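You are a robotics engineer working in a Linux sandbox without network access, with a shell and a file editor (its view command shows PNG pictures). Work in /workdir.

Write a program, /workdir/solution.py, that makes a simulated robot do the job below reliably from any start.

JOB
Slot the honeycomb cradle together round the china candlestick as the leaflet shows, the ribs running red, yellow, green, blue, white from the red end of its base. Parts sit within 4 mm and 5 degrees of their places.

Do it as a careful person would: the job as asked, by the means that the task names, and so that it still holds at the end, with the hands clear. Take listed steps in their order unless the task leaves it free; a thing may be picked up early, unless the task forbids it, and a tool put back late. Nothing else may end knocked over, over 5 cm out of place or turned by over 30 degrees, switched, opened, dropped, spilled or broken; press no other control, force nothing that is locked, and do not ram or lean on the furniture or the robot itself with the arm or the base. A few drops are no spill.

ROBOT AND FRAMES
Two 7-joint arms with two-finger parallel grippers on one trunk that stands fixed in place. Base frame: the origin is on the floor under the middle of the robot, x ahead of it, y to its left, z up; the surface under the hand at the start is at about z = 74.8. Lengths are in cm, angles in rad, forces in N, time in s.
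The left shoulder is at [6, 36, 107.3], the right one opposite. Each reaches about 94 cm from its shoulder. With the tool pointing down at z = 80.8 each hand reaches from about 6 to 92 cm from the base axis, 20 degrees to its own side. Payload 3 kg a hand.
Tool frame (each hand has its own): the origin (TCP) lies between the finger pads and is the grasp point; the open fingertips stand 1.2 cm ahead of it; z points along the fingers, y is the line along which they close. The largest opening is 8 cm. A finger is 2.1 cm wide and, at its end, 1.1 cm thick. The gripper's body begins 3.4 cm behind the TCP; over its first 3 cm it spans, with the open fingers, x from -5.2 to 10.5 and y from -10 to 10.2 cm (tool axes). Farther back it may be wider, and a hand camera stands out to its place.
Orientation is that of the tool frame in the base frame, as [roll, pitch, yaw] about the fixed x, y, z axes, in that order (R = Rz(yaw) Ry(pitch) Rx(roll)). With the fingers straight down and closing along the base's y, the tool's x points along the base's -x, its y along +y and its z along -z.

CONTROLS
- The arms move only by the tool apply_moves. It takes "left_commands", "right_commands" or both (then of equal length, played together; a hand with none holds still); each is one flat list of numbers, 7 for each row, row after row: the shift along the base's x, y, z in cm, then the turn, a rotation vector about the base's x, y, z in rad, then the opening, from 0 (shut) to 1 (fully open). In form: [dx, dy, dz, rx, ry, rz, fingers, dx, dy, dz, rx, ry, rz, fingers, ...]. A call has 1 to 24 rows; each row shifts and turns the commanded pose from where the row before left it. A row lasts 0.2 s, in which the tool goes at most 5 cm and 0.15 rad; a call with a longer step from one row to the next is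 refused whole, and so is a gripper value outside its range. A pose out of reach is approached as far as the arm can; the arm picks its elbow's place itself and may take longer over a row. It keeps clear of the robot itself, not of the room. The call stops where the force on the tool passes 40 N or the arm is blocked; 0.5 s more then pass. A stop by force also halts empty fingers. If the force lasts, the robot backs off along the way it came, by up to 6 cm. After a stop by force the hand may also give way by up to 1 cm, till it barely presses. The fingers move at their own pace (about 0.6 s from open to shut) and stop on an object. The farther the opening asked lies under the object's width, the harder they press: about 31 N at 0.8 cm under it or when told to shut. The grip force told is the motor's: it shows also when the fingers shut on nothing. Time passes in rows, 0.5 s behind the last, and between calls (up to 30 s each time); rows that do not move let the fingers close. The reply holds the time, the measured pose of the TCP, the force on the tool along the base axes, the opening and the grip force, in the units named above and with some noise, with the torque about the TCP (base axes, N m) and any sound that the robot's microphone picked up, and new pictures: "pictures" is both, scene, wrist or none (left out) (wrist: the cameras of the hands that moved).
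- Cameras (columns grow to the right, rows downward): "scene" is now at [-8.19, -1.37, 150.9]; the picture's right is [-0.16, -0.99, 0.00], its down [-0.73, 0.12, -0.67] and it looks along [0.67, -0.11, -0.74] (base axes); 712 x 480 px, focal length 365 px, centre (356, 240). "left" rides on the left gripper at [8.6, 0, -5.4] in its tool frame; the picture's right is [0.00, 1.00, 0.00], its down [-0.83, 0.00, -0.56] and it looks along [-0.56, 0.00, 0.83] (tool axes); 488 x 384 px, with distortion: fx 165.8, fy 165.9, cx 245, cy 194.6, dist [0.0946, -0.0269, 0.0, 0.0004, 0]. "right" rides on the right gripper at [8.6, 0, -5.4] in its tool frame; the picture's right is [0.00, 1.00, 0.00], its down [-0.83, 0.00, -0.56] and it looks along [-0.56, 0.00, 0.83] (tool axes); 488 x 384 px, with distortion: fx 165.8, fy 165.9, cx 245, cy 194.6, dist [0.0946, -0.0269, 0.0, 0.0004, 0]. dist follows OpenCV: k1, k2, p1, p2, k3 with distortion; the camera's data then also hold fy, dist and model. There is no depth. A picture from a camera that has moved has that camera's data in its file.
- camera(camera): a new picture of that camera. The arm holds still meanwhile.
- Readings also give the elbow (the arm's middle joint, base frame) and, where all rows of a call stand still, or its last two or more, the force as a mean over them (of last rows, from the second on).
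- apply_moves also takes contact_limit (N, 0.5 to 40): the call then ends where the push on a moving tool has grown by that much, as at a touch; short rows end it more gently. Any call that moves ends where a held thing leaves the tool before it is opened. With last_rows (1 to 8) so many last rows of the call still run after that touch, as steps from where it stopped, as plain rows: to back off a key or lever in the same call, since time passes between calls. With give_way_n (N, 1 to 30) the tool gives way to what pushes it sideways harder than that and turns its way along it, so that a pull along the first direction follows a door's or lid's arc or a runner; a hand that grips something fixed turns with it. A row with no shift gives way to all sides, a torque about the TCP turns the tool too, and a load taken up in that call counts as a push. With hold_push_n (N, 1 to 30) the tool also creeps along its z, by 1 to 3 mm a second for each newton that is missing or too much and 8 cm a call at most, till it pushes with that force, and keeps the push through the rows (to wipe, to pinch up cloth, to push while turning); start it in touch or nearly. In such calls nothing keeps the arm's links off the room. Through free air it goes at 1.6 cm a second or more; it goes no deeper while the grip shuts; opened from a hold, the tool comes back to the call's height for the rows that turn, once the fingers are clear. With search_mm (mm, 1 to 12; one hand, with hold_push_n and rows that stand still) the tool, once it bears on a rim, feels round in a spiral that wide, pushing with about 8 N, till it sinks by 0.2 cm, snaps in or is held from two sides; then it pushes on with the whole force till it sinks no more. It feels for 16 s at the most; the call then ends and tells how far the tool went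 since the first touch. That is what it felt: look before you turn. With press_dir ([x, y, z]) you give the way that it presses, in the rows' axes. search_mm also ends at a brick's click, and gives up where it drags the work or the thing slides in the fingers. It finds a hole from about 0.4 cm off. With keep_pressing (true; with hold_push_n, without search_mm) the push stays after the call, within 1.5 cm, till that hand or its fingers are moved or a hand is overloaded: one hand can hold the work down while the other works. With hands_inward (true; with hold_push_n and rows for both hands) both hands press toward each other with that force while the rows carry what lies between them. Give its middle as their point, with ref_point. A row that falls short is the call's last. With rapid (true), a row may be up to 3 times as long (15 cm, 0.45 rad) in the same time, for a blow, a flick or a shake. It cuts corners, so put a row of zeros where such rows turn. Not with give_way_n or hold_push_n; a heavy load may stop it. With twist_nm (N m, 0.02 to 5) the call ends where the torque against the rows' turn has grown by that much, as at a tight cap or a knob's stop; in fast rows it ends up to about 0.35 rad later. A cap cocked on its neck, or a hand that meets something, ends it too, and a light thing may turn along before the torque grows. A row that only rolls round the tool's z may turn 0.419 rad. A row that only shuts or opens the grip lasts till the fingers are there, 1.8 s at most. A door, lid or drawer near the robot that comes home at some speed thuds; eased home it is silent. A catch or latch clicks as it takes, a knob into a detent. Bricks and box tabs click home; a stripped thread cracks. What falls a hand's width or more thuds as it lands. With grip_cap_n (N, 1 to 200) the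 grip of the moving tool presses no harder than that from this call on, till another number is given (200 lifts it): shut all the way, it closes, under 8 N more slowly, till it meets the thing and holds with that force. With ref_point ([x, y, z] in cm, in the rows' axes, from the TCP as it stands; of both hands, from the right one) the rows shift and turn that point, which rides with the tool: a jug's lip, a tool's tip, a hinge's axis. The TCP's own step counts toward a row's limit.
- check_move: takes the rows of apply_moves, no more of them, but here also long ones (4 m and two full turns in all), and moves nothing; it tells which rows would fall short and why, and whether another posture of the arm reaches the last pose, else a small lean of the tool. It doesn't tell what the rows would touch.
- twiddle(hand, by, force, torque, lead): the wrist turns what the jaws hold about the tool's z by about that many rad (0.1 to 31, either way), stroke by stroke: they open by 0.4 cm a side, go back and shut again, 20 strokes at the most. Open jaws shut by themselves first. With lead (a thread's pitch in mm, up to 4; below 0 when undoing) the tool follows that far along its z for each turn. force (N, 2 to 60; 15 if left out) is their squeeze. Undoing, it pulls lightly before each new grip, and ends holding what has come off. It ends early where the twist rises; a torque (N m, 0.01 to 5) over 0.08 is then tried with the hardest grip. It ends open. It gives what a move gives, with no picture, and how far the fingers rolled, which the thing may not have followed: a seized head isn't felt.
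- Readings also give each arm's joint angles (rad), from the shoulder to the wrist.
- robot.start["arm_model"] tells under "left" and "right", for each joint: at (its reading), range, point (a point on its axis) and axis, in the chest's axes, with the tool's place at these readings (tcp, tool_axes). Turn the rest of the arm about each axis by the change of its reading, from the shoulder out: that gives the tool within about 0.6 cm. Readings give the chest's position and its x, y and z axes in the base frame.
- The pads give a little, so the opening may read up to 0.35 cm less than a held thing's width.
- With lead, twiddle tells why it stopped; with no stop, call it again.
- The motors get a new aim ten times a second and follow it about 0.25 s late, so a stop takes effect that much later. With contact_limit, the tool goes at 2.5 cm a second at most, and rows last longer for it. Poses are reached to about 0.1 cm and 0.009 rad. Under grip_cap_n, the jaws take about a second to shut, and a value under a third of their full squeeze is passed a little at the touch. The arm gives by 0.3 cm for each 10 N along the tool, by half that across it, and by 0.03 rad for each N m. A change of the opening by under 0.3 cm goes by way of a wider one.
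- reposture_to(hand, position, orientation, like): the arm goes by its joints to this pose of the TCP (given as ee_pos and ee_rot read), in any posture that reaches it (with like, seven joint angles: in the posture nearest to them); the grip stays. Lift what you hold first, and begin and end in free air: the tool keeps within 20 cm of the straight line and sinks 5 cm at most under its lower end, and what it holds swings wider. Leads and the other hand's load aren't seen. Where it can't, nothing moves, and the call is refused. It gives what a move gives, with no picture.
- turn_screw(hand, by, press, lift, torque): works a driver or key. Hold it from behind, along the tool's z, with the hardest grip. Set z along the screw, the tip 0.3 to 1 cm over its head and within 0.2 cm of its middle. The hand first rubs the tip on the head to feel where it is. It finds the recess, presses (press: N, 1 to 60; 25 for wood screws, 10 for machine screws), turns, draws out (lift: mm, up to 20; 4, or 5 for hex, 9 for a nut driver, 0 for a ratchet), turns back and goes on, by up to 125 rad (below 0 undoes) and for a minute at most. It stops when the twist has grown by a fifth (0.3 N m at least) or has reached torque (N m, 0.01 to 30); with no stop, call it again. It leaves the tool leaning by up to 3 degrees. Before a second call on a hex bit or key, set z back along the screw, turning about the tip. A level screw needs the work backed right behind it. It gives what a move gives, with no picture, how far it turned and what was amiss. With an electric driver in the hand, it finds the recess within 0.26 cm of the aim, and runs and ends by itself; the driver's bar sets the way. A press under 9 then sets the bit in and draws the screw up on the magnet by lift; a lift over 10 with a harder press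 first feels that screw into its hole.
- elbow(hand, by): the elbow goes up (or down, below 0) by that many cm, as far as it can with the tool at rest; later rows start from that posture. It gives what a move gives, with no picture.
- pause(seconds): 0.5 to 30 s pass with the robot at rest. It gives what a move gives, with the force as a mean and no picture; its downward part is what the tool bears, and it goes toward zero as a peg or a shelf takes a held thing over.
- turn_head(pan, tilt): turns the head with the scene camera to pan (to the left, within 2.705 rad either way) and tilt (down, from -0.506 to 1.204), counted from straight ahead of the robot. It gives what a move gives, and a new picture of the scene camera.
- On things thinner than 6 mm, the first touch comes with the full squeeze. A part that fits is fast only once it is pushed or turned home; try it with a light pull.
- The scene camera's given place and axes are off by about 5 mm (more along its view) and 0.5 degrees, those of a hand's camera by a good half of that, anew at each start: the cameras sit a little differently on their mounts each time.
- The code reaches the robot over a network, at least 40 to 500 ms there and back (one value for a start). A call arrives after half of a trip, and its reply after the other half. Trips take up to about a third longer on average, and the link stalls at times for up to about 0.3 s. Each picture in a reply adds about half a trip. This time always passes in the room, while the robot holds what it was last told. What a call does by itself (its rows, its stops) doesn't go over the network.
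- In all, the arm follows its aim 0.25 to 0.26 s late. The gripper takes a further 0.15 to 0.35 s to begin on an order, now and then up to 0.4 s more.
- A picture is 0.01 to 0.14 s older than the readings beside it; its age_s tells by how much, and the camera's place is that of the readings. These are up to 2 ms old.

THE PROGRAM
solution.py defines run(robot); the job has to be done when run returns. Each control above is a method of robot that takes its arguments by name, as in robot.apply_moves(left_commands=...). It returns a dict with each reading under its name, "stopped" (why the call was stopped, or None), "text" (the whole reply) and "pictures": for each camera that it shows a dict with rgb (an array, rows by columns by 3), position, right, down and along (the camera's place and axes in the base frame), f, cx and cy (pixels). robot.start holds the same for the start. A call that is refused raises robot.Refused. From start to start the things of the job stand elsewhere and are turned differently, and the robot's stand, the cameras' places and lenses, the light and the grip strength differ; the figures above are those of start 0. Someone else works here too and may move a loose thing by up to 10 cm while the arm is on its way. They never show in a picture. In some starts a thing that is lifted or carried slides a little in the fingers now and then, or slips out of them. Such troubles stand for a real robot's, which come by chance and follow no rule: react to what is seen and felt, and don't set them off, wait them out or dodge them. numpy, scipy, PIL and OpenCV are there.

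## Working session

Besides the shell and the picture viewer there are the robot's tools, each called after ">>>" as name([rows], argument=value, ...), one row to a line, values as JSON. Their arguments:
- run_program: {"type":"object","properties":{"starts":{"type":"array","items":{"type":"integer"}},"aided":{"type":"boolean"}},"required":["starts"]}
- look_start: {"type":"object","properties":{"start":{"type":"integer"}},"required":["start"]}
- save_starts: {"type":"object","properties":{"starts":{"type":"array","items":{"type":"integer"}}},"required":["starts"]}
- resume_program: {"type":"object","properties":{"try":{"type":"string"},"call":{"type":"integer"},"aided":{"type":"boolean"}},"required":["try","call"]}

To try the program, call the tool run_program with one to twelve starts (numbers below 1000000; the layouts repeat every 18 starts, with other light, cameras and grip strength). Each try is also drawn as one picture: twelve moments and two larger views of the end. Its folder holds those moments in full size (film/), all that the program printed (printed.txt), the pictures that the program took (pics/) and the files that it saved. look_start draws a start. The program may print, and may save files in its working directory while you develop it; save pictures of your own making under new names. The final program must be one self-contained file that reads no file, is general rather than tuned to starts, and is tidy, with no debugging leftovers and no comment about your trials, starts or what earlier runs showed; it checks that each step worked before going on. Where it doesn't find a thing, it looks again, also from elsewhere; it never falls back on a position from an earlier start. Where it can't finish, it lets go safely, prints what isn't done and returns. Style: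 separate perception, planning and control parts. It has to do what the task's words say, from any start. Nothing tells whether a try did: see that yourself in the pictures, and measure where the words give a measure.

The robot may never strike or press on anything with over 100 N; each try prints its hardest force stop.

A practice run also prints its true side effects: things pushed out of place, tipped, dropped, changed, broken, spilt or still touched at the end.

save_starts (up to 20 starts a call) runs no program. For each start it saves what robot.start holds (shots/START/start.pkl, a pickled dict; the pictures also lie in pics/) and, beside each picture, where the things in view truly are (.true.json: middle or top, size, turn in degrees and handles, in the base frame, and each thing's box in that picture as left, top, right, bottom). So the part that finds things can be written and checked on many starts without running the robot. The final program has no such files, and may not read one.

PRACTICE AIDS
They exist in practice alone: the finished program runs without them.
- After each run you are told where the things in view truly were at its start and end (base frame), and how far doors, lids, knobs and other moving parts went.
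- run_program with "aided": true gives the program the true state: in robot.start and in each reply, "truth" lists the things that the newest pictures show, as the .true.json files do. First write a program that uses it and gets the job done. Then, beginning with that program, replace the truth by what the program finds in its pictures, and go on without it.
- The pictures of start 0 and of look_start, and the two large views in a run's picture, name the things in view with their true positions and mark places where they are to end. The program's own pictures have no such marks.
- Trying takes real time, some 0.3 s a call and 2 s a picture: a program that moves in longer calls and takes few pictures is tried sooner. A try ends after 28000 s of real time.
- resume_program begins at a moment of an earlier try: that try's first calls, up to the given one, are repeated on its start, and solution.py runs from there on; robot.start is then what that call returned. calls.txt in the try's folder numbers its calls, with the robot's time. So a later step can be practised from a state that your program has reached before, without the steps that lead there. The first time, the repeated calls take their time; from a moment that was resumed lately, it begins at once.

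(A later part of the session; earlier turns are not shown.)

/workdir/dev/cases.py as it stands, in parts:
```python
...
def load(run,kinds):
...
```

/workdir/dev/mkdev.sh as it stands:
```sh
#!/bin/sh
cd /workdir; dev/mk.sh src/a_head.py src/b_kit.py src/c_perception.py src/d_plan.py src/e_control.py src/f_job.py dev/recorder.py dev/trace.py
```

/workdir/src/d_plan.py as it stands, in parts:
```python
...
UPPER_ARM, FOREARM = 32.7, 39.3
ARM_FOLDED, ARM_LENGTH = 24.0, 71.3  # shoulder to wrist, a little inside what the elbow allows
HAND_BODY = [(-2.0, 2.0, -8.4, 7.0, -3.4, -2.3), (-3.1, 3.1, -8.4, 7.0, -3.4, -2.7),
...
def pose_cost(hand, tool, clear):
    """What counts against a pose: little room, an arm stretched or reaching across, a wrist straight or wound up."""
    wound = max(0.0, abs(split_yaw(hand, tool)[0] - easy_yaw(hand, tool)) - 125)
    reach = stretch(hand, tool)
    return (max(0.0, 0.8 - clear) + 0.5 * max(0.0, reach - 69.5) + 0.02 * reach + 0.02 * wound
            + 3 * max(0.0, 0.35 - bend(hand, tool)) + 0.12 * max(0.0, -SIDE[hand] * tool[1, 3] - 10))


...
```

```bash
cd /workdir; python3 - <<'E'
import pickle,numpy as np
L=pickle.load(open('runs/010_start29/log.pkl','rb'))
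m=L[0]['reply']['arm_model']['left']
print(m if not isinstance(m,dict) else {k:(v if k!='joints' else [(j['range']) for j in v]) for k,v in m.items()})
E
grep -n "check" runs/010_start29/dev.txt | cut -c1-220 | sort -k4 | uniq -c -f3 | sort -rn | head
```

```text
{'at': [0.10332, -0.08884, 0.07261, 2.19231, 0.0075, 1.03795, 0.17174], 'range': [[-2.86234, 2.86234], [-1.72788, 1.72788], [-2.86234, 2.86234], [0.10472, 3.03687], [-2.86234, 2.86234], [-0.57596, 3.12414], [-3.64774, 2.07694]], 'point': [[6.0, 36.0, 0.0], [6.0, 36.0, 0.0], [3.21, 36.29, 31.48], [11.3, 34.85, 32.21], [48.01, 28.42, 19.8], [48.01, 28.42, 19.8], [56.68, 26.91, 9.1]], 'axis': [[0.0, 0.0, -1.0], [0.1031, 0.9947, 0.0], [0.0883, -0.0091, -0.9961], [0.1747, 0.9846, 0.0064], [-0.8487, 0.1472, 0.508], [0.1709, 0.9853, 0.0], [0.0001, 0.0, 1.0]], 'slides': [False, False, False, False, False, False, False], 'tcp': [56.68, 26.91, -0.9], 'tool_axes': [[-1.0, 0.0, 0.0001], [0.0, 1.0, 0.0], [-0.0001, 0.0, -1.0]]}
     24 177:   check right hand would fall short: row 2, 3, 4, 5, 6, 7 (row 2: the arm would meet the other arm; short by 13.2 cm and 0.087 rad; another posture of the arm reaches t
     24 150:   check right hand would fall short: row 2, 3, 4, 5, 6, 7 (row 2: the arm would meet the other arm; short by 12.1 cm and 0.087 rad; another posture of the arm reaches t
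     18 176:   check right hand would fall short: row 4, 5, 6, 7, 8, 9 (row 4: the arm would meet the other arm; short by 14.2 cm and 0.524 rad; another posture of the arm reaches t
     18 172:   check right hand would fall short: row 2, 3, 4, 5, 6, 7 (row 2: the arm would meet the other arm; short by 7.1 cm and 0.052 rad; another posture of the arm reaches th
     18 164:   check right hand would fall short: row 4, 5, 6, 7, 8, 9, 10 (row 4: the arm would meet the other arm; short by 12.9 cm and 0.471 rad; another posture of the arm reach
     18 148:   check right hand would fall short: row 4, 5, 6, 7, 8, 9 (row 4: the arm would meet the other arm; short by 12.9 cm and 0.471 rad; another posture of the arm reaches t
     18 144:   check right hand would fall short: row 4, 5, 6, 7, 8, 9, 10, 11, 12 (row 4: the arm would meet the other arm; short by 10.9 cm and 0.401 rad; another posture of the a
     18 135:   check right hand would fall short: row 4, 5, 6, 7, 8, 9 (row 4: the arm would meet the other arm; short by 10.9 cm and 0.401 rad; another posture of the arm reaches t
     12 167:   check right hand would fall short: row 2, 3, 4, 5, 6 (row 2: the arm would meet the other arm; short by 5.9 cm and 0.035 rad; another posture of the arm reaches the l
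     12 166:   check right hand would fall short: row 2, 3, 6, 7 (row 2: the arm would meet the other arm; short by 5.9 cm and 0.035 rad; another posture of the arm reaches the last
```

View /workdir/runs/010_start29/film.png

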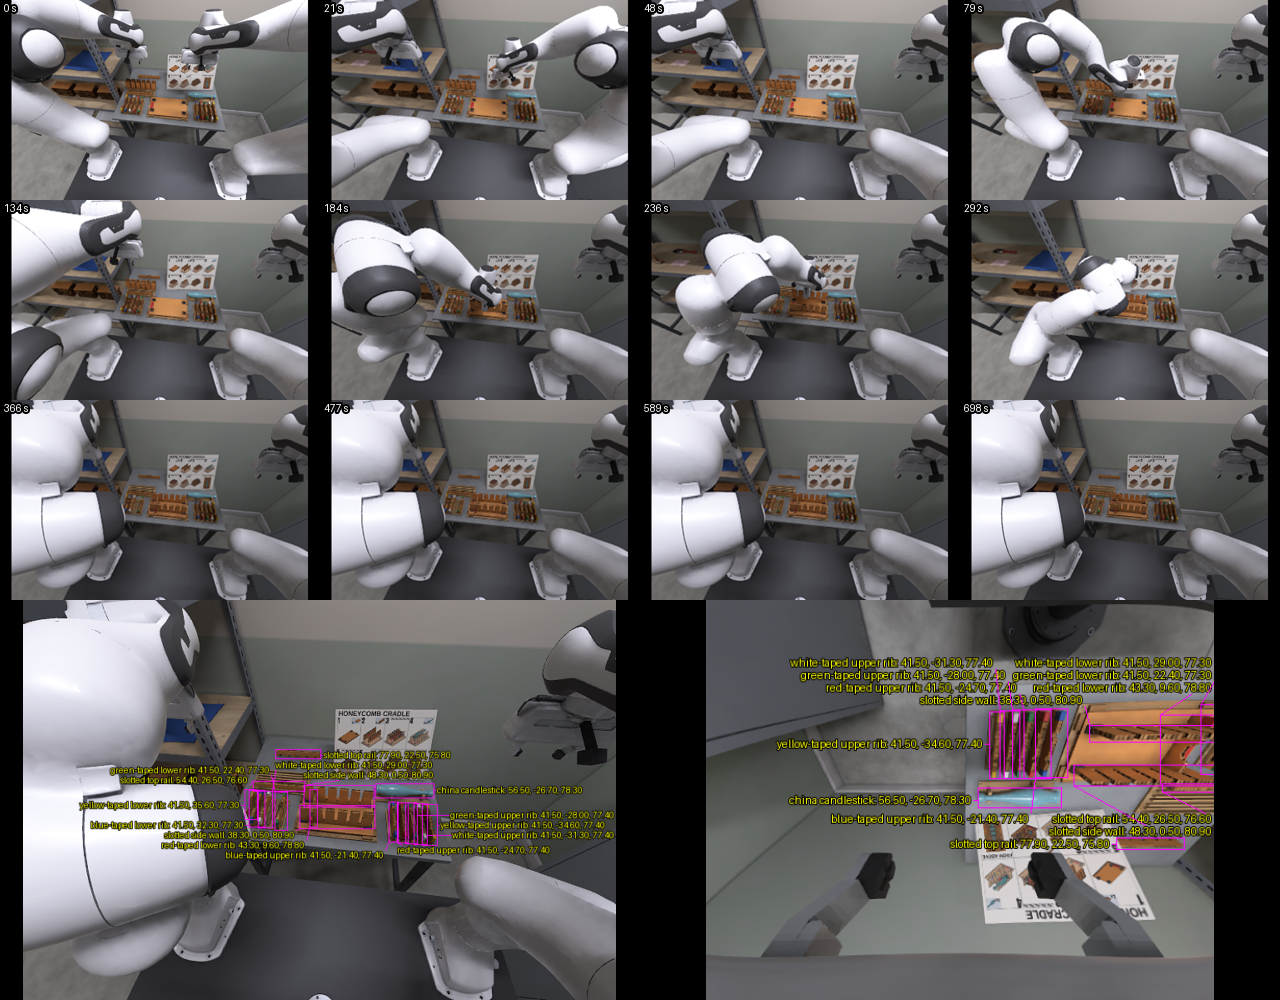

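```bash
cd /workdir; sed -i 's/ARM_FOLDED, ARM_LENGTH = 24.0, 71.3/ARM_FOLDED, ARM_LENGTH = 22.5, 71.3/; s/0.5 \* max(0.0, reach - 69.5) + 0.02/0.5 * max(0.0, reach - 69.5, 25.0 - reach) + 0.02/' src/d_plan.py; sed -i 's/an arm stretched or reaching across, a wrist straight or wound up/an arm at its limits or across, a wrist straight or wound up/' src/d_plan.py; dev/mkdev.sh; timeout 550 python3 dev/plantest.py 008_start11 | grep -B1 "lower rib"
```

```text
    stones [array([30.9, 25.5, 74. ]), array([ 30.9, -24.5,  74. ])] [('left', 7.1, array([ 30.9, -24.5])), ('left', 7.3, array([ 30.9, -24.5]))]
   red lower rib l 0 of 82 at 7.2 tilt 28 yaw 0 0 lean 0 cost 7.3 bend 0.95 1.06 t 2 0 3 17
    stones [array([41.5, 25.7, 74.8]), array([30.9, 25.5, 74. ])] [('left', 6.4, array([41.5, 25.7])), ('left', 6.6, array([41.5, 25.7]))]
   yellow lower rib r 0 of 132 at -7.2 tilt 28 yaw 180 180 lean 0 cost 11.6 bend 0.69 -0.0 t 2 1 3 17
    stones [array([41.5, 25.7, 74.8]), array([41.5, 35.6, 74.8])] [('left', 8.8, array([41.5, 25.7])), ('left', 9.0, array([41.5, 25.7]))]
   green lower rib r 0 of 303 at -7.2 tilt 28 yaw 180 180 lean 0 cost 8.5 bend 0.34 -0.11 t 3 1 3 17
    stones [array([41.5, 25.7, 74.8]), array([41.5, 22.4, 74.8])] [('left', 5.3, array([41.5, 25.7])), ('left', 5.4, array([41.5, 25.7]))]
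   blue lower rib l 0 of 224 at 7.2 tilt 28 yaw 0 0 lean 0 cost 7.5 bend 0.95 1.15 t 3 1 3 17
    stones [array([41.5, 32.3, 74.8]), array([41.5, 25.7, 74.8])] [('left', 3.3, array([41.5, 25.7])), ('left', 3.3, array([41.5, 25.7]))]
   white lower rib l 0 of 472 at 7.2 tilt 28 yaw 0 0 lean 0 cost 6.0 bend 0.94 1.19 t 3 1 3 17
```

>>> run_program(starts=[29,25,23,26,21,27,28,30,31,33,34,35], aided=true)

```text
start 29: the program ran to its end; ended at 1230 s after 735 calls; force stops 0; side effects: none; picture: runs/011_start29/film.png
truly, at the start (base frame, cm): slotted side wall middle [60.6, 26.5, 79.4], turned -90.0 degrees; slotted top rail middle [54.4, 26.5, 76.6], turned -90.0 degrees; slotted side wall middle [63.7, 26.5, 79.4], turned -90.0 degrees; slotted top rail middle [77.9, 22.5, 75.8], turned 91.0 degrees; red-taped lower rib middle [41.5, 25.7, 77.3], turned 0.0 degrees; yellow-taped lower rib middle [41.5, 35.6, 77.3], turned 0.0 degrees; green-taped lower rib middle [41.5, 22.4, 77.3], turned 0.0 degrees; blue-taped lower rib middle [41.5, 32.3, 77.3], turned 0.0 degrees; white-taped lower rib middle [41.5, 29.0, 77.3], turned 0.0 degrees; red-taped upper rib middle [41.5, -24.7, 77.4], turned 0.0 degrees; yellow-taped upper rib middle [41.5, -34.6, 77.4], turned 0.0 degrees; green-taped upper rib middle [41.5, -28.0, 77.4], turned 0.0 degrees; blue-taped upper rib middle [41.5, -21.4, 77.4], turned 0.0 degrees; white-taped upper rib middle [41.5, -31.3, 77.4], turned 0.0 degrees; china candlestick middle [56.5, -26.7, 78.3], turned -9.0 degrees; leaflet middle [75.4, -16.8, 87.3], turned -84.0 degrees
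truly, at the end (base frame, cm): slotted side wall middle [38.4, 0.7, 80.9], turned -90.0 degrees; slotted top rail middle [40.7, 0.6, 86.1], turned -90.0 degrees; slotted side wall middle [48.4, 0.6, 80.9], turned -90.0 degrees; slotted top rail middle [46.2, 0.6, 86.1], turned 90.0 degrees; red-taped lower rib middle [43.4, 9.6, 78.8], turned 0.0 degrees; yellow-taped lower rib middle [43.4, 5.1, 78.8], turned 0.0 degrees; green-taped lower rib middle [43.4, 0.6, 78.8], turned 0.0 degrees; blue-taped lower rib middle [43.4, -3.9, 78.8], turned 0.0 degrees; white-taped lower rib middle [43.5, -8.4, 78.8], turned 0.0 degrees; red-taped upper rib middle [43.4, 9.6, 83.9], turned 0.0 degrees; yellow-taped upper rib middle [43.4, 5.1, 83.9], turned 0.0 degrees; green-taped upper rib middle [43.4, 0.6, 83.9], turned 0.0 degrees; blue-taped upper rib middle [43.4, -3.9, 83.9], turned 0.0 degrees; white-taped upper rib middle [43.4, -8.4, 83.9], turned 0.0 degrees; china candlestick middle [43.4, 0.2, 81.3], turned -15.0 degrees
[('search', 'white lower rib'), ('correct', 'candlestick'), ('correct', 'candlestick'), ('correct', 'candlestick'), ('correct', 'top rail')] ['The cradle stands round the candlestick.\n'] 735 calls 356 s cpu

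start 25: the program ran to its end; ended at 241 s after 149 calls; force stops 0; side effects: none; picture: runs/011_start25/film.png
truly, at the start (base frame, cm): slotted side wall middle [85.5, 16.5, 79.4], turned -90.0 degrees; slotted top rail middle [79.3, 16.5, 76.6], turned -90.0 degrees; slotted side wall middle [88.6, 16.5, 79.4], turned -90.0 degrees; slotted top rail middle [82.4, 16.5, 76.6], turned -90.0 degrees; red-taped lower rib middle [66.5, 15.7, 77.3], turned 0.0 degrees; yellow-taped lower rib middle [66.5, 25.6, 77.3], turned 0.0 degrees; green-taped lower rib middle [66.5, 12.4, 77.3], turned 0.0 degrees; blue-taped lower rib middle [66.5, 22.3, 77.3], turned 0.0 degrees; white-taped lower rib middle [66.5, 19.0, 77.3], turned 0.0 degrees; red-taped upper rib middle [66.5, -34.7, 77.4], turned 0.0 degrees; yellow-taped upper rib middle [66.5, -44.6, 77.4], turned 0.0 degrees; green-taped upper rib middle [66.5, -38.0, 77.4], turned 0.0 degrees; blue-taped upper rib middle [66.5, -31.4, 77.4], turned 0.0 degrees; white-taped upper rib middle [66.5, -41.3, 77.4], turned 0.0 degrees; china candlestick middle [81.5, -36.7, 78.3], turned -9.0 degrees; cradle base middle [68.3, -9.5, 76.3], turned -90.0 degrees
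truly, at the end (base frame, cm): slotted side wall middle [63.3, -10.0, 81.7], turned -90.0 degrees; slotted top rail middle [79.3, 16.5, 76.6], turned -90.0 degrees; slotted side wall middle [88.6, 16.5, 79.4], turned -90.0 degrees; slotted top rail middle [82.4, 16.5, 76.6], turned -90.0 degrees; red-taped lower rib middle [66.5, 15.7, 77.3], turned 0.0 degrees; yellow-taped lower rib middle [66.5, 25.6, 77.3], turned 0.0 degrees; green-taped lower rib middle [66.5, 12.4, 77.3], turned 0.0 degrees; blue-taped lower rib middle [66.5, 22.3, 77.3], turned 0.0 degrees; white-taped lower rib middle [66.5, 19.0, 77.3], turned 0.0 degrees; red-taped upper rib middle [66.5, -34.7, 77.4], turned 0.0 degrees; yellow-taped upper rib middle [66.5, -44.6, 77.4], turned 0.0 degrees; green-taped upper rib middle [66.5, -38.0, 77.4], turned 0.0 degrees; blue-taped upper rib middle [66.5, -31.4, 77.4], turned 0.0 degrees; white-taped upper rib middle [66.5, -41.3, 77.4], turned 0.0 degrees; china candlestick middle [81.5, -36.7, 78.3], turned -9.0 degrees
[('correct', 'side wall'), ('correct', 'side wall'), ('correct', 'side wall'), ('correct', 'side wall')] ['Stopped: the side wall does not sit in its place.  Not in place: side wall, side wall, red lower rib, yellow lower rib, green lower rib, blue lower rib, white lower rib, candlestick, red upper rib, ye'] 149 calls 122 s cpu

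start 23: the program ran to its end; ended at 1019 s after 557 calls; force stops 0; side effects: none; picture: runs/011_start23/film.png
truly, at the start (base frame, cm): slotted side wall middle [75.5, 16.5, 79.4], turned -90.0 degrees; slotted top rail middle [69.3, 16.5, 76.6], turned -90.0 degrees; slotted side wall middle [78.6, 16.5, 79.4], turned -90.0 degrees; slotted top rail middle [72.4, 16.5, 76.6], turned -90.0 degrees; red-taped lower rib middle [56.5, 15.7, 77.3], turned 0.0 degrees; yellow-taped lower rib middle [56.5, 25.6, 77.3], turned 0.0 degrees; green-taped lower rib middle [56.5, 12.4, 77.3], turned 0.0 degrees; blue-taped lower rib middle [56.5, 22.3, 77.3], turned 0.0 degrees; white-taped lower rib middle [56.5, 19.0, 77.3], turned 0.0 degrees; red-taped upper rib middle [56.5, -34.7, 77.4], turned 0.0 degrees; yellow-taped upper rib middle [56.5, -44.6, 77.4], turned 0.0 degrees; green-taped upper rib middle [56.5, -38.0, 77.4], turned 0.0 degrees; blue-taped upper rib middle [56.5, -31.4, 77.4], turned 0.0 degrees; white-taped upper rib middle [56.5, -41.3, 77.4], turned 0.0 degrees; china candlestick middle [71.5, -36.7, 78.3], turned -9.0 degrees; cradle base middle [58.3, -9.5, 76.3], turned -90.0 degrees
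truly, at the end (base frame, cm): slotted side wall middle [53.4, -9.5, 80.9], turned -90.0 degrees; slotted top rail middle [55.6, -9.5, 86.1], turned -90.0 degrees; slotted side wall middle [63.4, -9.5, 80.9], turned -90.0 degrees; slotted top rail middle [61.1, -9.4, 86.1], turned -90.0 degrees; red-taped lower rib middle [58.4, -0.5, 78.8], turned 0.0 degrees; yellow-taped lower rib middle [58.4, -5.0, 78.8], turned 0.0 degrees; green-taped lower rib middle [58.4, -9.5, 78.8], turned 180.0 degrees; blue-taped lower rib middle [58.4, -14.0, 78.8], turned 180.0 degrees; white-taped lower rib middle [58.4, -18.5, 78.8], turned 180.0 degrees; red-taped upper rib middle [58.3, -0.5, 83.9], turned 0.0 degrees; yellow-taped upper rib middle [58.3, -5.0, 83.9], turned 0.0 degrees; green-taped upper rib middle [58.4, -9.5, 83.9], turned 0.0 degrees; blue-taped upper rib middle [58.4, -14.0, 83.9], turned 0.0 degrees; white-taped upper rib middle [58.4, -18.5, 83.9], turned 0.0 degrees; china candlestick middle [58.4, -9.8, 81.2], turned -5.0 degrees
[] ['The cradle stands round the candlestick.\n'] 557 calls 273 s cpu

start 26: the program ran to its end; ended at 933 s after 554 calls; force stops 0; side effects: none; picture: runs/011_start26/film.png
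truly, at the start (base frame, cm): slotted side wall middle [75.6, 16.5, 79.4], turned -90.0 degrees; slotted top rail middle [77.7, -15.3, 75.8], turned 84.0 degrees; slotted side wall middle [78.7, 16.5, 79.4], turned -90.0 degrees; slotted top rail middle [72.5, 16.5, 76.6], turned -90.0 degrees; red-taped lower rib middle [56.5, 15.7, 77.3], turned 0.0 degrees; yellow-taped lower rib middle [56.5, 25.6, 77.3], turned 0.0 degrees; green-taped lower rib middle [56.5, 12.4, 77.3], turned 0.0 degrees; blue-taped lower rib middle [56.5, 22.3, 77.3], turned 0.0 degrees; white-taped lower rib middle [56.5, 19.0, 77.3], turned 0.0 degrees; red-taped upper rib middle [56.5, -34.7, 77.4], turned 0.0 degrees; yellow-taped upper rib middle [56.5, -44.6, 77.4], turned 0.0 degrees; green-taped upper rib middle [56.5, -38.0, 77.4], turned 0.0 degrees; blue-taped upper rib middle [56.5, -31.4, 77.4], turned 0.0 degrees; white-taped upper rib middle [56.5, -41.3, 77.4], turned 0.0 degrees; china candlestick middle [71.5, -36.7, 78.3], turned -9.0 degrees; cradle base middle [58.3, -9.5, 76.3], turned -90.0 degrees
truly, at the end (base frame, cm): slotted side wall middle [53.2, -9.4, 80.9], turned -90.0 degrees; slotted top rail middle [61.1, -9.5, 86.1], turned 90.0 degrees; slotted side wall middle [63.2, -9.5, 80.9], turned -90.0 degrees; slotted top rail middle [55.5, -9.4, 86.1], turned -90.0 degrees; red-taped lower rib middle [58.3, -0.4, 78.8], turned 0.0 degrees; yellow-taped lower rib middle [58.3, -5.0, 78.8], turned 0.0 degrees; green-taped lower rib middle [58.3, -9.5, 78.8], turned 180.0 degrees; blue-taped lower rib middle [58.3, -14.0, 78.8], turned 180.0 degrees; white-taped lower rib middle [58.2, -18.5, 78.8], turned 180.0 degrees; red-taped upper rib middle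 [58.3, -0.4, 83.9], turned 0.0 degrees; yellow-taped upper rib middle [58.3, -4.9, 83.9], turned 0.0 degrees; green-taped upper rib middle [58.3, -9.4, 83.9], turned 0.0 degrees; blue-taped upper rib middle [58.3, -13.9, 83.9], turned 0.0 degrees; white-taped upper rib middle [58.3, -18.4, 83.9], turned 0.0 degrees; china candlestick middle [58.3, -9.7, 81.2], turned -6.0 degrees
[('correct', 'candlestick')] ['The cradle stands round the candlestick.\n'] 554 calls 281 s cpu

start 21: the program ran to its end; ended at 1003 s after 588 calls; force stops 0; side effects: none; picture: runs/011_start21/film.png
truly, at the start (base frame, cm): slotted side wall middle [75.5, 26.5, 79.4], turned -90.0 degrees; slotted top rail middle [74.5, 0.7, 75.8], turned 74.0 degrees; slotted side wall middle [78.6, 26.5, 79.4], turned -90.0 degrees; slotted top rail middle [60.9, 39.9, 75.8], turned -174.0 degrees; red-taped lower rib middle [56.5, 25.7, 77.3], turned 0.0 degrees; yellow-taped lower rib middle [56.5, 35.6, 77.3], turned 0.0 degrees; green-taped lower rib middle [56.5, 22.4, 77.3], turned 0.0 degrees; blue-taped lower rib middle [56.5, 32.3, 77.3], turned 0.0 degrees; white-taped lower rib middle [56.5, 29.0, 77.3], turned 0.0 degrees; red-taped upper rib middle [56.5, -24.7, 77.4], turned 0.0 degrees; yellow-taped upper rib middle [56.5, -34.6, 77.4], turned 0.0 degrees; green-taped upper rib middle [56.5, -28.0, 77.4], turned 0.0 degrees; blue-taped upper rib middle [56.5, -21.4, 77.4], turned 0.0 degrees; white-taped upper rib middle [56.5, -31.3, 77.4], turned 0.0 degrees; china candlestick middle [71.5, -26.7, 78.3], turned -9.0 degrees; leaflet middle [91.7, -16.5, 87.3], turned -85.0 degrees
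truly, at the end (base frame, cm): slotted side wall middle [53.4, 0.5, 80.9], turned -90.0 degrees; slotted top rail middle [55.5, 0.4, 86.1], turned 90.0 degrees; slotted side wall middle [63.4, 0.5, 80.9], turned -90.0 degrees; slotted top rail middle [61.1, 0.4, 86.1], turned -90.0 degrees; red-taped lower rib middle [58.4, 9.5, 78.8], turned 0.0 degrees; yellow-taped lower rib middle [58.4, 5.0, 78.8], turned 0.0 degrees; green-taped lower rib middle [58.4, 0.5, 78.8], turned 0.0 degrees; blue-taped lower rib middle [58.4, -4.0, 78.8], turned -180.0 degrees; white-taped lower rib middle [58.4, -8.5, 78.8], turned -180.0 degrees; red-taped upper rib middle [58.3, 9.4, 83.9], turned 0.0 degrees; yellow-taped upper rib middle [58.3, 4.9, 83.9], turned 0.0 degrees; green-taped upper rib middle [58.3, 0.4, 83.9], turned 0.0 degrees; blue-taped upper rib middle [58.4, -4.1, 83.9], turned 0.0 degrees; white-taped upper rib middle [58.4, -8.6, 83.9], turned 0.0 degrees; china candlestick middle [58.4, 0.3, 81.2], turned -176.0 degrees
[('correct', 'candlestick')] ['The cradle stands round the candlestick.\n'] 588 calls 321 s cpu

start 27: the program ran to its end; ended at 1006 s after 556 calls; force stops 0; side effects: none; picture: runs/011_start27/film.png
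truly, at the start (base frame, cm): slotted side wall middle [85.5, 16.5, 79.4], turned -90.0 degrees; slotted top rail middle [79.3, 16.5, 76.6], turned -90.0 degrees; slotted side wall middle [88.6, 16.5, 79.4], turned -90.0 degrees; slotted top rail middle [82.4, 16.5, 76.6], turned -90.0 degrees; red-taped lower rib middle [66.5, 15.7, 77.3], turned 0.0 degrees; yellow-taped lower rib middle [66.5, 25.6, 77.3], turned 0.0 degrees; green-taped lower rib middle [66.5, 12.4, 77.3], turned 0.0 degrees; blue-taped lower rib middle [66.5, 22.3, 77.3], turned 0.0 degrees; white-taped lower rib middle [66.5, 19.0, 77.3], turned 0.0 degrees; red-taped upper rib middle [66.5, -34.7, 77.4], turned 0.0 degrees; yellow-taped upper rib middle [66.5, -44.6, 77.4], turned 0.0 degrees; green-taped upper rib middle [66.5, -38.0, 77.4], turned 0.0 degrees; blue-taped upper rib middle [66.5, -31.4, 77.4], turned 0.0 degrees; white-taped upper rib middle [66.5, -41.3, 77.4], turned 0.0 degrees; china candlestick middle [81.5, -36.7, 78.3], turned -9.0 degrees; cradle base middle [68.3, -9.5, 76.3], turned -90.0 degrees
truly, at the end (base frame, cm): slotted side wall middle [63.4, -9.3, 80.9], turned -90.0 degrees; slotted top rail middle [65.6, -9.3, 86.1], turned -90.0 degrees; slotted side wall middle [73.4, -9.4, 80.9], turned -90.0 degrees; slotted top rail middle [71.2, -9.4, 86.1], turned -90.0 degrees; red-taped lower rib middle [68.4, -0.4, 78.8], turned 0.0 degrees; yellow-taped lower rib middle [68.4, -4.9, 78.8], turned 0.0 degrees; green-taped lower rib middle [68.4, -9.4, 78.8], turned 0.0 degrees; blue-taped lower rib middle [68.4, -13.9, 78.8], turned 0.0 degrees; white-taped lower rib middle [68.4, -18.4, 78.8], turned 0.0 degrees; red-taped upper rib middle [68.4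, -0.3, 83.9], turned 0.0 degrees; yellow-taped upper rib middle [68.4, -4.9, 83.9], turned 0.0 degrees; green-taped upper rib middle [68.4, -9.4, 83.9], turned 0.0 degrees; blue-taped upper rib middle [68.4, -13.8, 83.9], turned 0.0 degrees; white-taped upper rib middle [68.4, -18.3, 83.9], turned 0.0 degrees; china candlestick middle [68.4, -9.6, 81.2], turned -16.0 degrees
[('pick_up', 'side wall'), ('confirm', 'side wall')] ['The cradle stands round the candlestick.\n'] 556 calls 257 s cpu

start 28: the program ran to its end; ended at 975 s after 564 calls; force stops 0; side effects: none; picture: runs/011_start28/film.png
truly, at the start (base frame, cm): slotted side wall middle [80.5, 26.5, 79.4], turned -90.0 degrees; slotted top rail middle [74.3, 26.5, 76.6], turned -90.0 degrees; slotted side wall middle [83.6, 26.5, 79.4], turned -90.0 degrees; slotted top rail middle [77.4, 26.5, 76.6], turned -90.0 degrees; red-taped lower rib middle [61.5, 25.7, 77.3], turned 0.0 degrees; yellow-taped lower rib middle [61.5, 35.6, 77.3], turned 0.0 degrees; green-taped lower rib middle [61.5, 22.4, 77.3], turned 0.0 degrees; blue-taped lower rib middle [61.5, 32.3, 77.3], turned 0.0 degrees; white-taped lower rib middle [61.5, 29.0, 77.3], turned 0.0 degrees; red-taped upper rib middle [61.5, -24.7, 77.4], turned 0.0 degrees; yellow-taped upper rib middle [61.5, -34.6, 77.4], turned 0.0 degrees; green-taped upper rib middle [61.5, -28.0, 77.4], turned 0.0 degrees; blue-taped upper rib middle [61.5, -21.4, 77.4], turned 0.0 degrees; white-taped upper rib middle [61.5, -31.3, 77.4], turned 0.0 degrees; china candlestick middle [76.5, -26.7, 78.3], turned -9.0 degrees; cradle base middle [63.3, 0.5, 76.3], turned -90.0 degrees
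truly, at the end (base frame, cm): slotted side wall middle [58.4, 0.5, 80.9], turned -90.0 degrees; slotted top rail middle [60.6, 0.5, 86.1], turned -90.0 degrees; slotted side wall middle [68.4, 0.5, 80.9], turned -90.0 degrees; slotted top rail middle [66.2, 0.4, 86.1], turned -90.0 degrees; red-taped lower rib middle [63.4, 9.5, 78.8], turned 0.0 degrees; yellow-taped lower rib middle [63.4, 5.0, 78.8], turned 0.0 degrees; green-taped lower rib middle [63.3, 0.5, 78.8], turned 0.0 degrees; blue-taped lower rib middle [63.4, -4.0, 78.8], turned -180.0 degrees; white-taped lower rib middle [63.3, -8.5, 78.8], turned -180.0 degrees; red-taped upper rib middle [63.4, 9.5, 83.9], turned 0.0 degrees; yellow-taped upper rib middle [63.4, 5.0, 83.9], turned 0.0 degrees; green-taped upper rib middle [63.4, 0.5, 83.9], turned 0.0 degrees; blue-taped upper rib middle [63.4, -4.0, 83.9], turned 0.0 degrees; white-taped upper rib middle [63.4, -8.5, 83.9], turned 0.0 degrees; china candlestick middle [63.4, 0.3, 81.2], turned -2.0 degrees
[('correct', 'candlestick')] ['The cradle stands round the candlestick.\n'] 564 calls 276 s cpu

start 30: the program ran to its end; ended at 1028 s after 568 calls; force stops 0; side effects: none; picture: runs/011_start30/film.png
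truly, at the start (base frame, cm): slotted side wall middle [85.6, 16.5, 79.4], turned -90.0 degrees; slotted top rail middle [79.4, 16.5, 76.6], turned -90.0 degrees; slotted side wall middle [88.7, 16.5, 79.4], turned -90.0 degrees; slotted top rail middle [82.5, 16.5, 76.6], turned -90.0 degrees; red-taped lower rib middle [66.5, 15.7, 77.3], turned 0.0 degrees; yellow-taped lower rib middle [66.5, 25.6, 77.3], turned 0.0 degrees; green-taped lower rib middle [66.5, 12.4, 77.3], turned 0.0 degrees; blue-taped lower rib middle [66.5, 22.3, 77.3], turned 0.0 degrees; white-taped lower rib middle [66.5, 19.0, 77.3], turned 0.0 degrees; red-taped upper rib middle [66.5, -34.7, 77.4], turned 0.0 degrees; yellow-taped upper rib middle [66.5, -44.6, 77.4], turned 0.0 degrees; green-taped upper rib middle [66.5, -38.0, 77.4], turned 0.0 degrees; blue-taped upper rib middle [66.5, -31.4, 77.4], turned 0.0 degrees; white-taped upper rib middle [66.5, -41.3, 77.4], turned 0.0 degrees; china candlestick middle [81.5, -36.7, 78.3], turned -9.0 degrees; cradle base middle [68.3, -9.5, 76.3], turned -90.0 degrees
truly, at the end (base frame, cm): slotted side wall middle [63.4, -9.4, 80.9], turned -90.0 degrees; slotted top rail middle [65.7, -9.4, 86.1], turned -90.0 degrees; slotted side wall middle [73.4, -9.4, 80.9], turned -90.0 degrees; slotted top rail middle [71.3, -9.5, 86.1], turned -90.0 degrees; red-taped lower rib middle [68.4, -0.4, 78.8], turned 0.0 degrees; yellow-taped lower rib middle [68.4, -4.9, 78.8], turned 0.0 degrees; green-taped lower rib middle [68.4, -9.4, 78.8], turned 0.0 degrees; blue-taped lower rib middle [68.4, -13.9, 78.8], turned 0.0 degrees; white-taped lower rib middle [68.4, -18.4, 78.8], turned 0.0 degrees; red-taped upper rib middle [68.5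, -0.4, 83.9], turned 0.0 degrees; yellow-taped upper rib middle [68.5, -4.9, 83.9], turned 0.0 degrees; green-taped upper rib middle [68.5, -9.4, 83.9], turned 0.0 degrees; blue-taped upper rib middle [68.5, -13.9, 83.9], turned 0.0 degrees; white-taped upper rib middle [68.5, -18.4, 83.9], turned 0.0 degrees; china candlestick middle [68.4, -9.6, 81.2], turned -6.0 degrees
[('confirm', 'side wall'), ('pick_up', 'side wall'), ('correct', 'candlestick')] ['The cradle stands round the candlestick.\n'] 568 calls 251 s cpu

start 31: the program ran to its end; ended at 990 s after 548 calls; force stops 0; side effects: none; picture: runs/011_start31/film.png
truly, at the start (base frame, cm): slotted side wall middle [75.5, 16.5, 79.4], turned -90.0 degrees; slotted top rail middle [69.3, 16.5, 76.6], turned -90.0 degrees; slotted side wall middle [78.6, 16.5, 79.4], turned -90.0 degrees; slotted top rail middle [72.4, 16.5, 76.6], turned -90.0 degrees; red-taped lower rib middle [56.5, 15.7, 77.3], turned 0.0 degrees; yellow-taped lower rib middle [56.5, 25.6, 77.3], turned 0.0 degrees; green-taped lower rib middle [56.5, 12.4, 77.3], turned 0.0 degrees; blue-taped lower rib middle [56.5, 22.3, 77.3], turned 0.0 degrees; white-taped lower rib middle [56.5, 19.0, 77.3], turned 0.0 degrees; red-taped upper rib middle [56.5, -34.7, 77.4], turned 0.0 degrees; yellow-taped upper rib middle [56.5, -44.6, 77.4], turned 0.0 degrees; green-taped upper rib middle [56.5, -38.0, 77.4], turned 0.0 degrees; blue-taped upper rib middle [56.5, -31.4, 77.4], turned 0.0 degrees; white-taped upper rib middle [56.5, -41.3, 77.4], turned 0.0 degrees; china candlestick middle [71.5, -36.7, 78.3], turned -9.0 degrees; cradle base middle [58.3, -9.5, 76.3], turned -90.0 degrees
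truly, at the end (base frame, cm): slotted side wall middle [53.3, -9.4, 80.9], turned -90.0 degrees; slotted top rail middle [55.6, -9.4, 86.1], turned -90.0 degrees; slotted side wall middle [63.3, -9.4, 80.9], turned -90.0 degrees; slotted top rail middle [61.2, -9.3, 86.1], turned -90.0 degrees; red-taped lower rib middle [58.4, -0.4, 78.8], turned 0.0 degrees; yellow-taped lower rib middle [58.4, -4.9, 78.8], turned 0.0 degrees; green-taped lower rib middle [58.4, -9.4, 78.8], turned -180.0 degrees; blue-taped lower rib middle [58.3, -13.9, 78.8], turned -180.0 degrees; white-taped lower rib middle [58.4, -18.4, 78.8], turned -180.0 degrees; red-taped upper rib middle [58.4, -0.4, 83.9], turned 0.0 degrees; yellow-taped upper rib middle [58.4, -4.9, 83.9], turned 0.0 degrees; green-taped upper rib middle [58.4, -9.4, 83.9], turned 0.0 degrees; blue-taped upper rib middle [58.4, -13.8, 83.9], turned 0.0 degrees; white-taped upper rib middle [58.4, -18.3, 83.9], turned 0.0 degrees; china candlestick middle [58.4, -9.6, 81.2], turned -2.0 degrees
[('correct', 'candlestick')] ['The cradle stands round the candlestick.\n'] 548 calls 259 s cpu

start 33: the program ran to its end; ended at 1054 s after 697 calls; force stops 0; side effects: none; picture: runs/011_start33/film.png
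truly, at the start (base frame, cm): slotted side wall middle [80.5, 21.5, 79.4], turned -90.0 degrees; slotted top rail middle [74.3, 21.5, 76.6], turned -90.0 degrees; slotted side wall middle [83.6, 21.5, 79.4], turned -90.0 degrees; slotted top rail middle [77.4, 21.5, 76.6], turned -90.0 degrees; red-taped lower rib middle [61.5, 20.7, 77.3], turned 0.0 degrees; yellow-taped lower rib middle [61.5, 30.6, 77.3], turned 0.0 degrees; green-taped lower rib middle [61.5, 17.4, 77.3], turned 0.0 degrees; blue-taped lower rib middle [61.5, 27.3, 77.3], turned 0.0 degrees; white-taped lower rib middle [61.5, 24.0, 77.3], turned 0.0 degrees; red-taped upper rib middle [61.5, -29.7, 77.4], turned 0.0 degrees; yellow-taped upper rib middle [61.5, -39.6, 77.4], turned 0.0 degrees; green-taped upper rib middle [61.5, -33.0, 77.4], turned 0.0 degrees; blue-taped upper rib middle [61.5, -26.4, 77.4], turned 0.0 degrees; white-taped upper rib middle [61.5, -36.3, 77.4], turned 0.0 degrees; china candlestick middle [76.5, -31.7, 78.3], turned -9.0 degrees; cradle base middle [63.3, -4.5, 76.3], turned -90.0 degrees
truly, at the end (base frame, cm): slotted side wall middle [58.2, -4.4, 80.9], turned -90.0 degrees; slotted top rail middle [74.3, 21.5, 76.6], turned -90.0 degrees; slotted side wall middle [68.2, -4.4, 80.9], turned -90.0 degrees; slotted top rail middle [77.4, 21.5, 76.6], turned -90.0 degrees; red-taped lower rib middle [63.1, 4.6, 78.8], turned 0.0 degrees; yellow-taped lower rib middle [63.1, 0.1, 78.8], turned 0.0 degrees; green-taped lower rib middle [63.1, -4.4, 78.8], turned 0.0 degrees; blue-taped lower rib middle [63.1, -9.0, 78.8], turned 180.0 degrees; white-taped lower rib middle [63.1, -13.4, 78.8], turned 180.0 degrees; red-taped upper rib middle [63.1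, 4.6, 83.9], turned 0.0 degrees; yellow-taped upper rib middle [63.1, 0.0, 83.9], turned 0.0 degrees; green-taped upper rib middle [63.1, -4.4, 83.9], turned 0.0 degrees; blue-taped upper rib middle [60.9, -28.4, 76.5], turned 0.0 degrees; white-taped upper rib middle [61.5, -36.3, 77.4], turned 0.0 degrees; china candlestick middle [63.1, -4.6, 81.2], turned -178.0 degrees
[('correct', 'candlestick'), ('lower', 'blue upper rib'), ('lower', 'blue upper rib'), ('search', 'blue upper rib')] ['Stopped: the blue upper rib is not to be seen standing on the bench.  Not in place: blue upper rib, white upper rib, top rail, top rail\n'] 697 calls 278 s cpu

start 34: the program ran to its end; ended at 1132 s after 559 calls; force stops 0; side effects: none; picture: runs/011_start34/film.png
truly, at the start (base frame, cm): slotted side wall middle [85.6, 26.5, 79.4], turned -90.0 degrees; slotted top rail middle [79.4, 26.5, 76.6], turned -90.0 degrees; slotted side wall middle [88.7, 26.5, 79.4], turned -90.0 degrees; slotted top rail middle [82.5, 26.5, 76.6], turned -90.0 degrees; red-taped lower rib middle [66.5, 25.7, 77.3], turned 0.0 degrees; yellow-taped lower rib middle [66.5, 35.6, 77.3], turned 0.0 degrees; green-taped lower rib middle [66.5, 22.4, 77.3], turned 0.0 degrees; blue-taped lower rib middle [66.5, 32.3, 77.3], turned 0.0 degrees; white-taped lower rib middle [66.5, 29.0, 77.3], turned 0.0 degrees; red-taped upper rib middle [66.5, -24.7, 77.4], turned 0.0 degrees; yellow-taped upper rib middle [66.5, -34.6, 77.4], turned 0.0 degrees; green-taped upper rib middle [66.5, -28.0, 77.4], turned 0.0 degrees; blue-taped upper rib middle [66.5, -21.4, 77.4], turned 0.0 degrees; white-taped upper rib middle [66.5, -31.3, 77.4], turned 0.0 degrees; china candlestick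 middle [81.5, -26.7, 78.3], turned -9.0 degrees; cradle base middle [68.3, 0.5, 76.3], turned -90.0 degrees
truly, at the end (base frame, cm): slotted side wall middle [63.3, 0.5, 80.9], turned -90.0 degrees; slotted top rail middle [65.5, 0.5, 86.1], turned -90.0 degrees; slotted side wall middle [73.3, 0.5, 80.9], turned -90.0 degrees; slotted top rail middle [71.1, 0.5, 86.1], turned -90.0 degrees; red-taped lower rib middle [68.3, 9.6, 78.8], turned 0.0 degrees; yellow-taped lower rib middle [68.3, 5.1, 78.8], turned 0.0 degrees; green-taped lower rib middle [68.3, 0.6, 78.8], turned 0.0 degrees; blue-taped lower rib middle [68.3, -4.0, 78.8], turned 180.0 degrees; white-taped lower rib middle [68.3, -8.5, 78.8], turned 180.0 degrees; red-taped upper rib middle [68.4, 9.5, 83.9], turned 0.0 degrees; yellow-taped upper rib middle [68.4, 5.0, 83.9], turned 0.0 degrees; green-taped upper rib middle [68.3, 0.5, 83.9], turned 0.0 degrees; blue-taped upper rib middle [68.3, -4.0, 83.9], turned 0.0 degrees; white-taped upper rib middle [68.3, -8.5, 83.9], turned 0.0 degrees; china candlestick middle [68.3, 0.3, 81.2], turned -178.0 degrees
[('correct', 'candlestick')] ['The cradle stands round the candlestick.\n'] 559 calls 302 s cpu

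start 35: the program ran to its end; ended at 952 s after 545 calls; force stops 0; side effects: none; picture: runs/011_start35/film.png
truly, at the start (base frame, cm): slotted side wall middle [75.6, 26.5, 79.4], turned -90.0 degrees; slotted top rail middle [69.4, 26.5, 76.6], turned -90.0 degrees; slotted side wall middle [78.7, 26.5, 79.4], turned -90.0 degrees; slotted top rail middle [72.5, 26.5, 76.6], turned -90.0 degrees; red-taped lower rib middle [56.5, 25.7, 77.3], turned 0.0 degrees; yellow-taped lower rib middle [56.5, 35.6, 77.3], turned 0.0 degrees; green-taped lower rib middle [56.5, 22.4, 77.3], turned 0.0 degrees; blue-taped lower rib middle [56.5, 32.3, 77.3], turned 0.0 degrees; white-taped lower rib middle [56.5, 29.0, 77.3], turned 0.0 degrees; red-taped upper rib middle [56.5, -24.7, 77.4], turned 0.0 degrees; yellow-taped upper rib middle [56.5, -34.6, 77.4], turned 0.0 degrees; green-taped upper rib middle [56.5, -28.0, 77.4], turned 0.0 degrees; blue-taped upper rib middle [56.5, -21.4, 77.4], turned 0.0 degrees; white-taped upper rib middle [56.5, -31.3, 77.4], turned 0.0 degrees; china candlestick middle [71.5, -26.7, 78.3], turned -9.0 degrees; cradle base middle [58.3, 0.5, 76.3], turned -90.0 degrees
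truly, at the end (base frame, cm): slotted side wall middle [53.3, 0.5, 80.9], turned -90.0 degrees; slotted top rail middle [55.6, 0.6, 86.1], turned -90.0 degrees; slotted side wall middle [63.4, 0.5, 80.9], turned -90.0 degrees; slotted top rail middle [61.2, 0.5, 86.1], turned -90.0 degrees; red-taped lower rib middle [58.3, 9.6, 78.8], turned 0.0 degrees; yellow-taped lower rib middle [58.3, 5.1, 78.8], turned 0.0 degrees; green-taped lower rib middle [58.3, 0.5, 78.8], turned 0.0 degrees; blue-taped lower rib middle [58.3, -4.0, 78.8], turned 180.0 degrees; white-taped lower rib middle [58.3, -8.4, 78.8], turned 180.0 degrees; red-taped upper rib middle [58.4, 9.6, 83.9], turned 0.0 degrees; yellow-taped upper rib middle [58.4, 5.1, 83.9], turned 0.0 degrees; green-taped upper rib middle [58.4, 0.5, 83.9], turned 0.0 degrees; blue-taped upper rib middle [58.4, -4.0, 83.9], turned 0.0 degrees; white-taped upper rib middle [58.4, -8.4, 83.9], turned 0.0 degrees; china candlestick middle [58.3, 0.3, 81.2], turned -3.0 degrees
[] ['The cradle stands round the candlestick.\n'] 545 calls 283 s cpu
```

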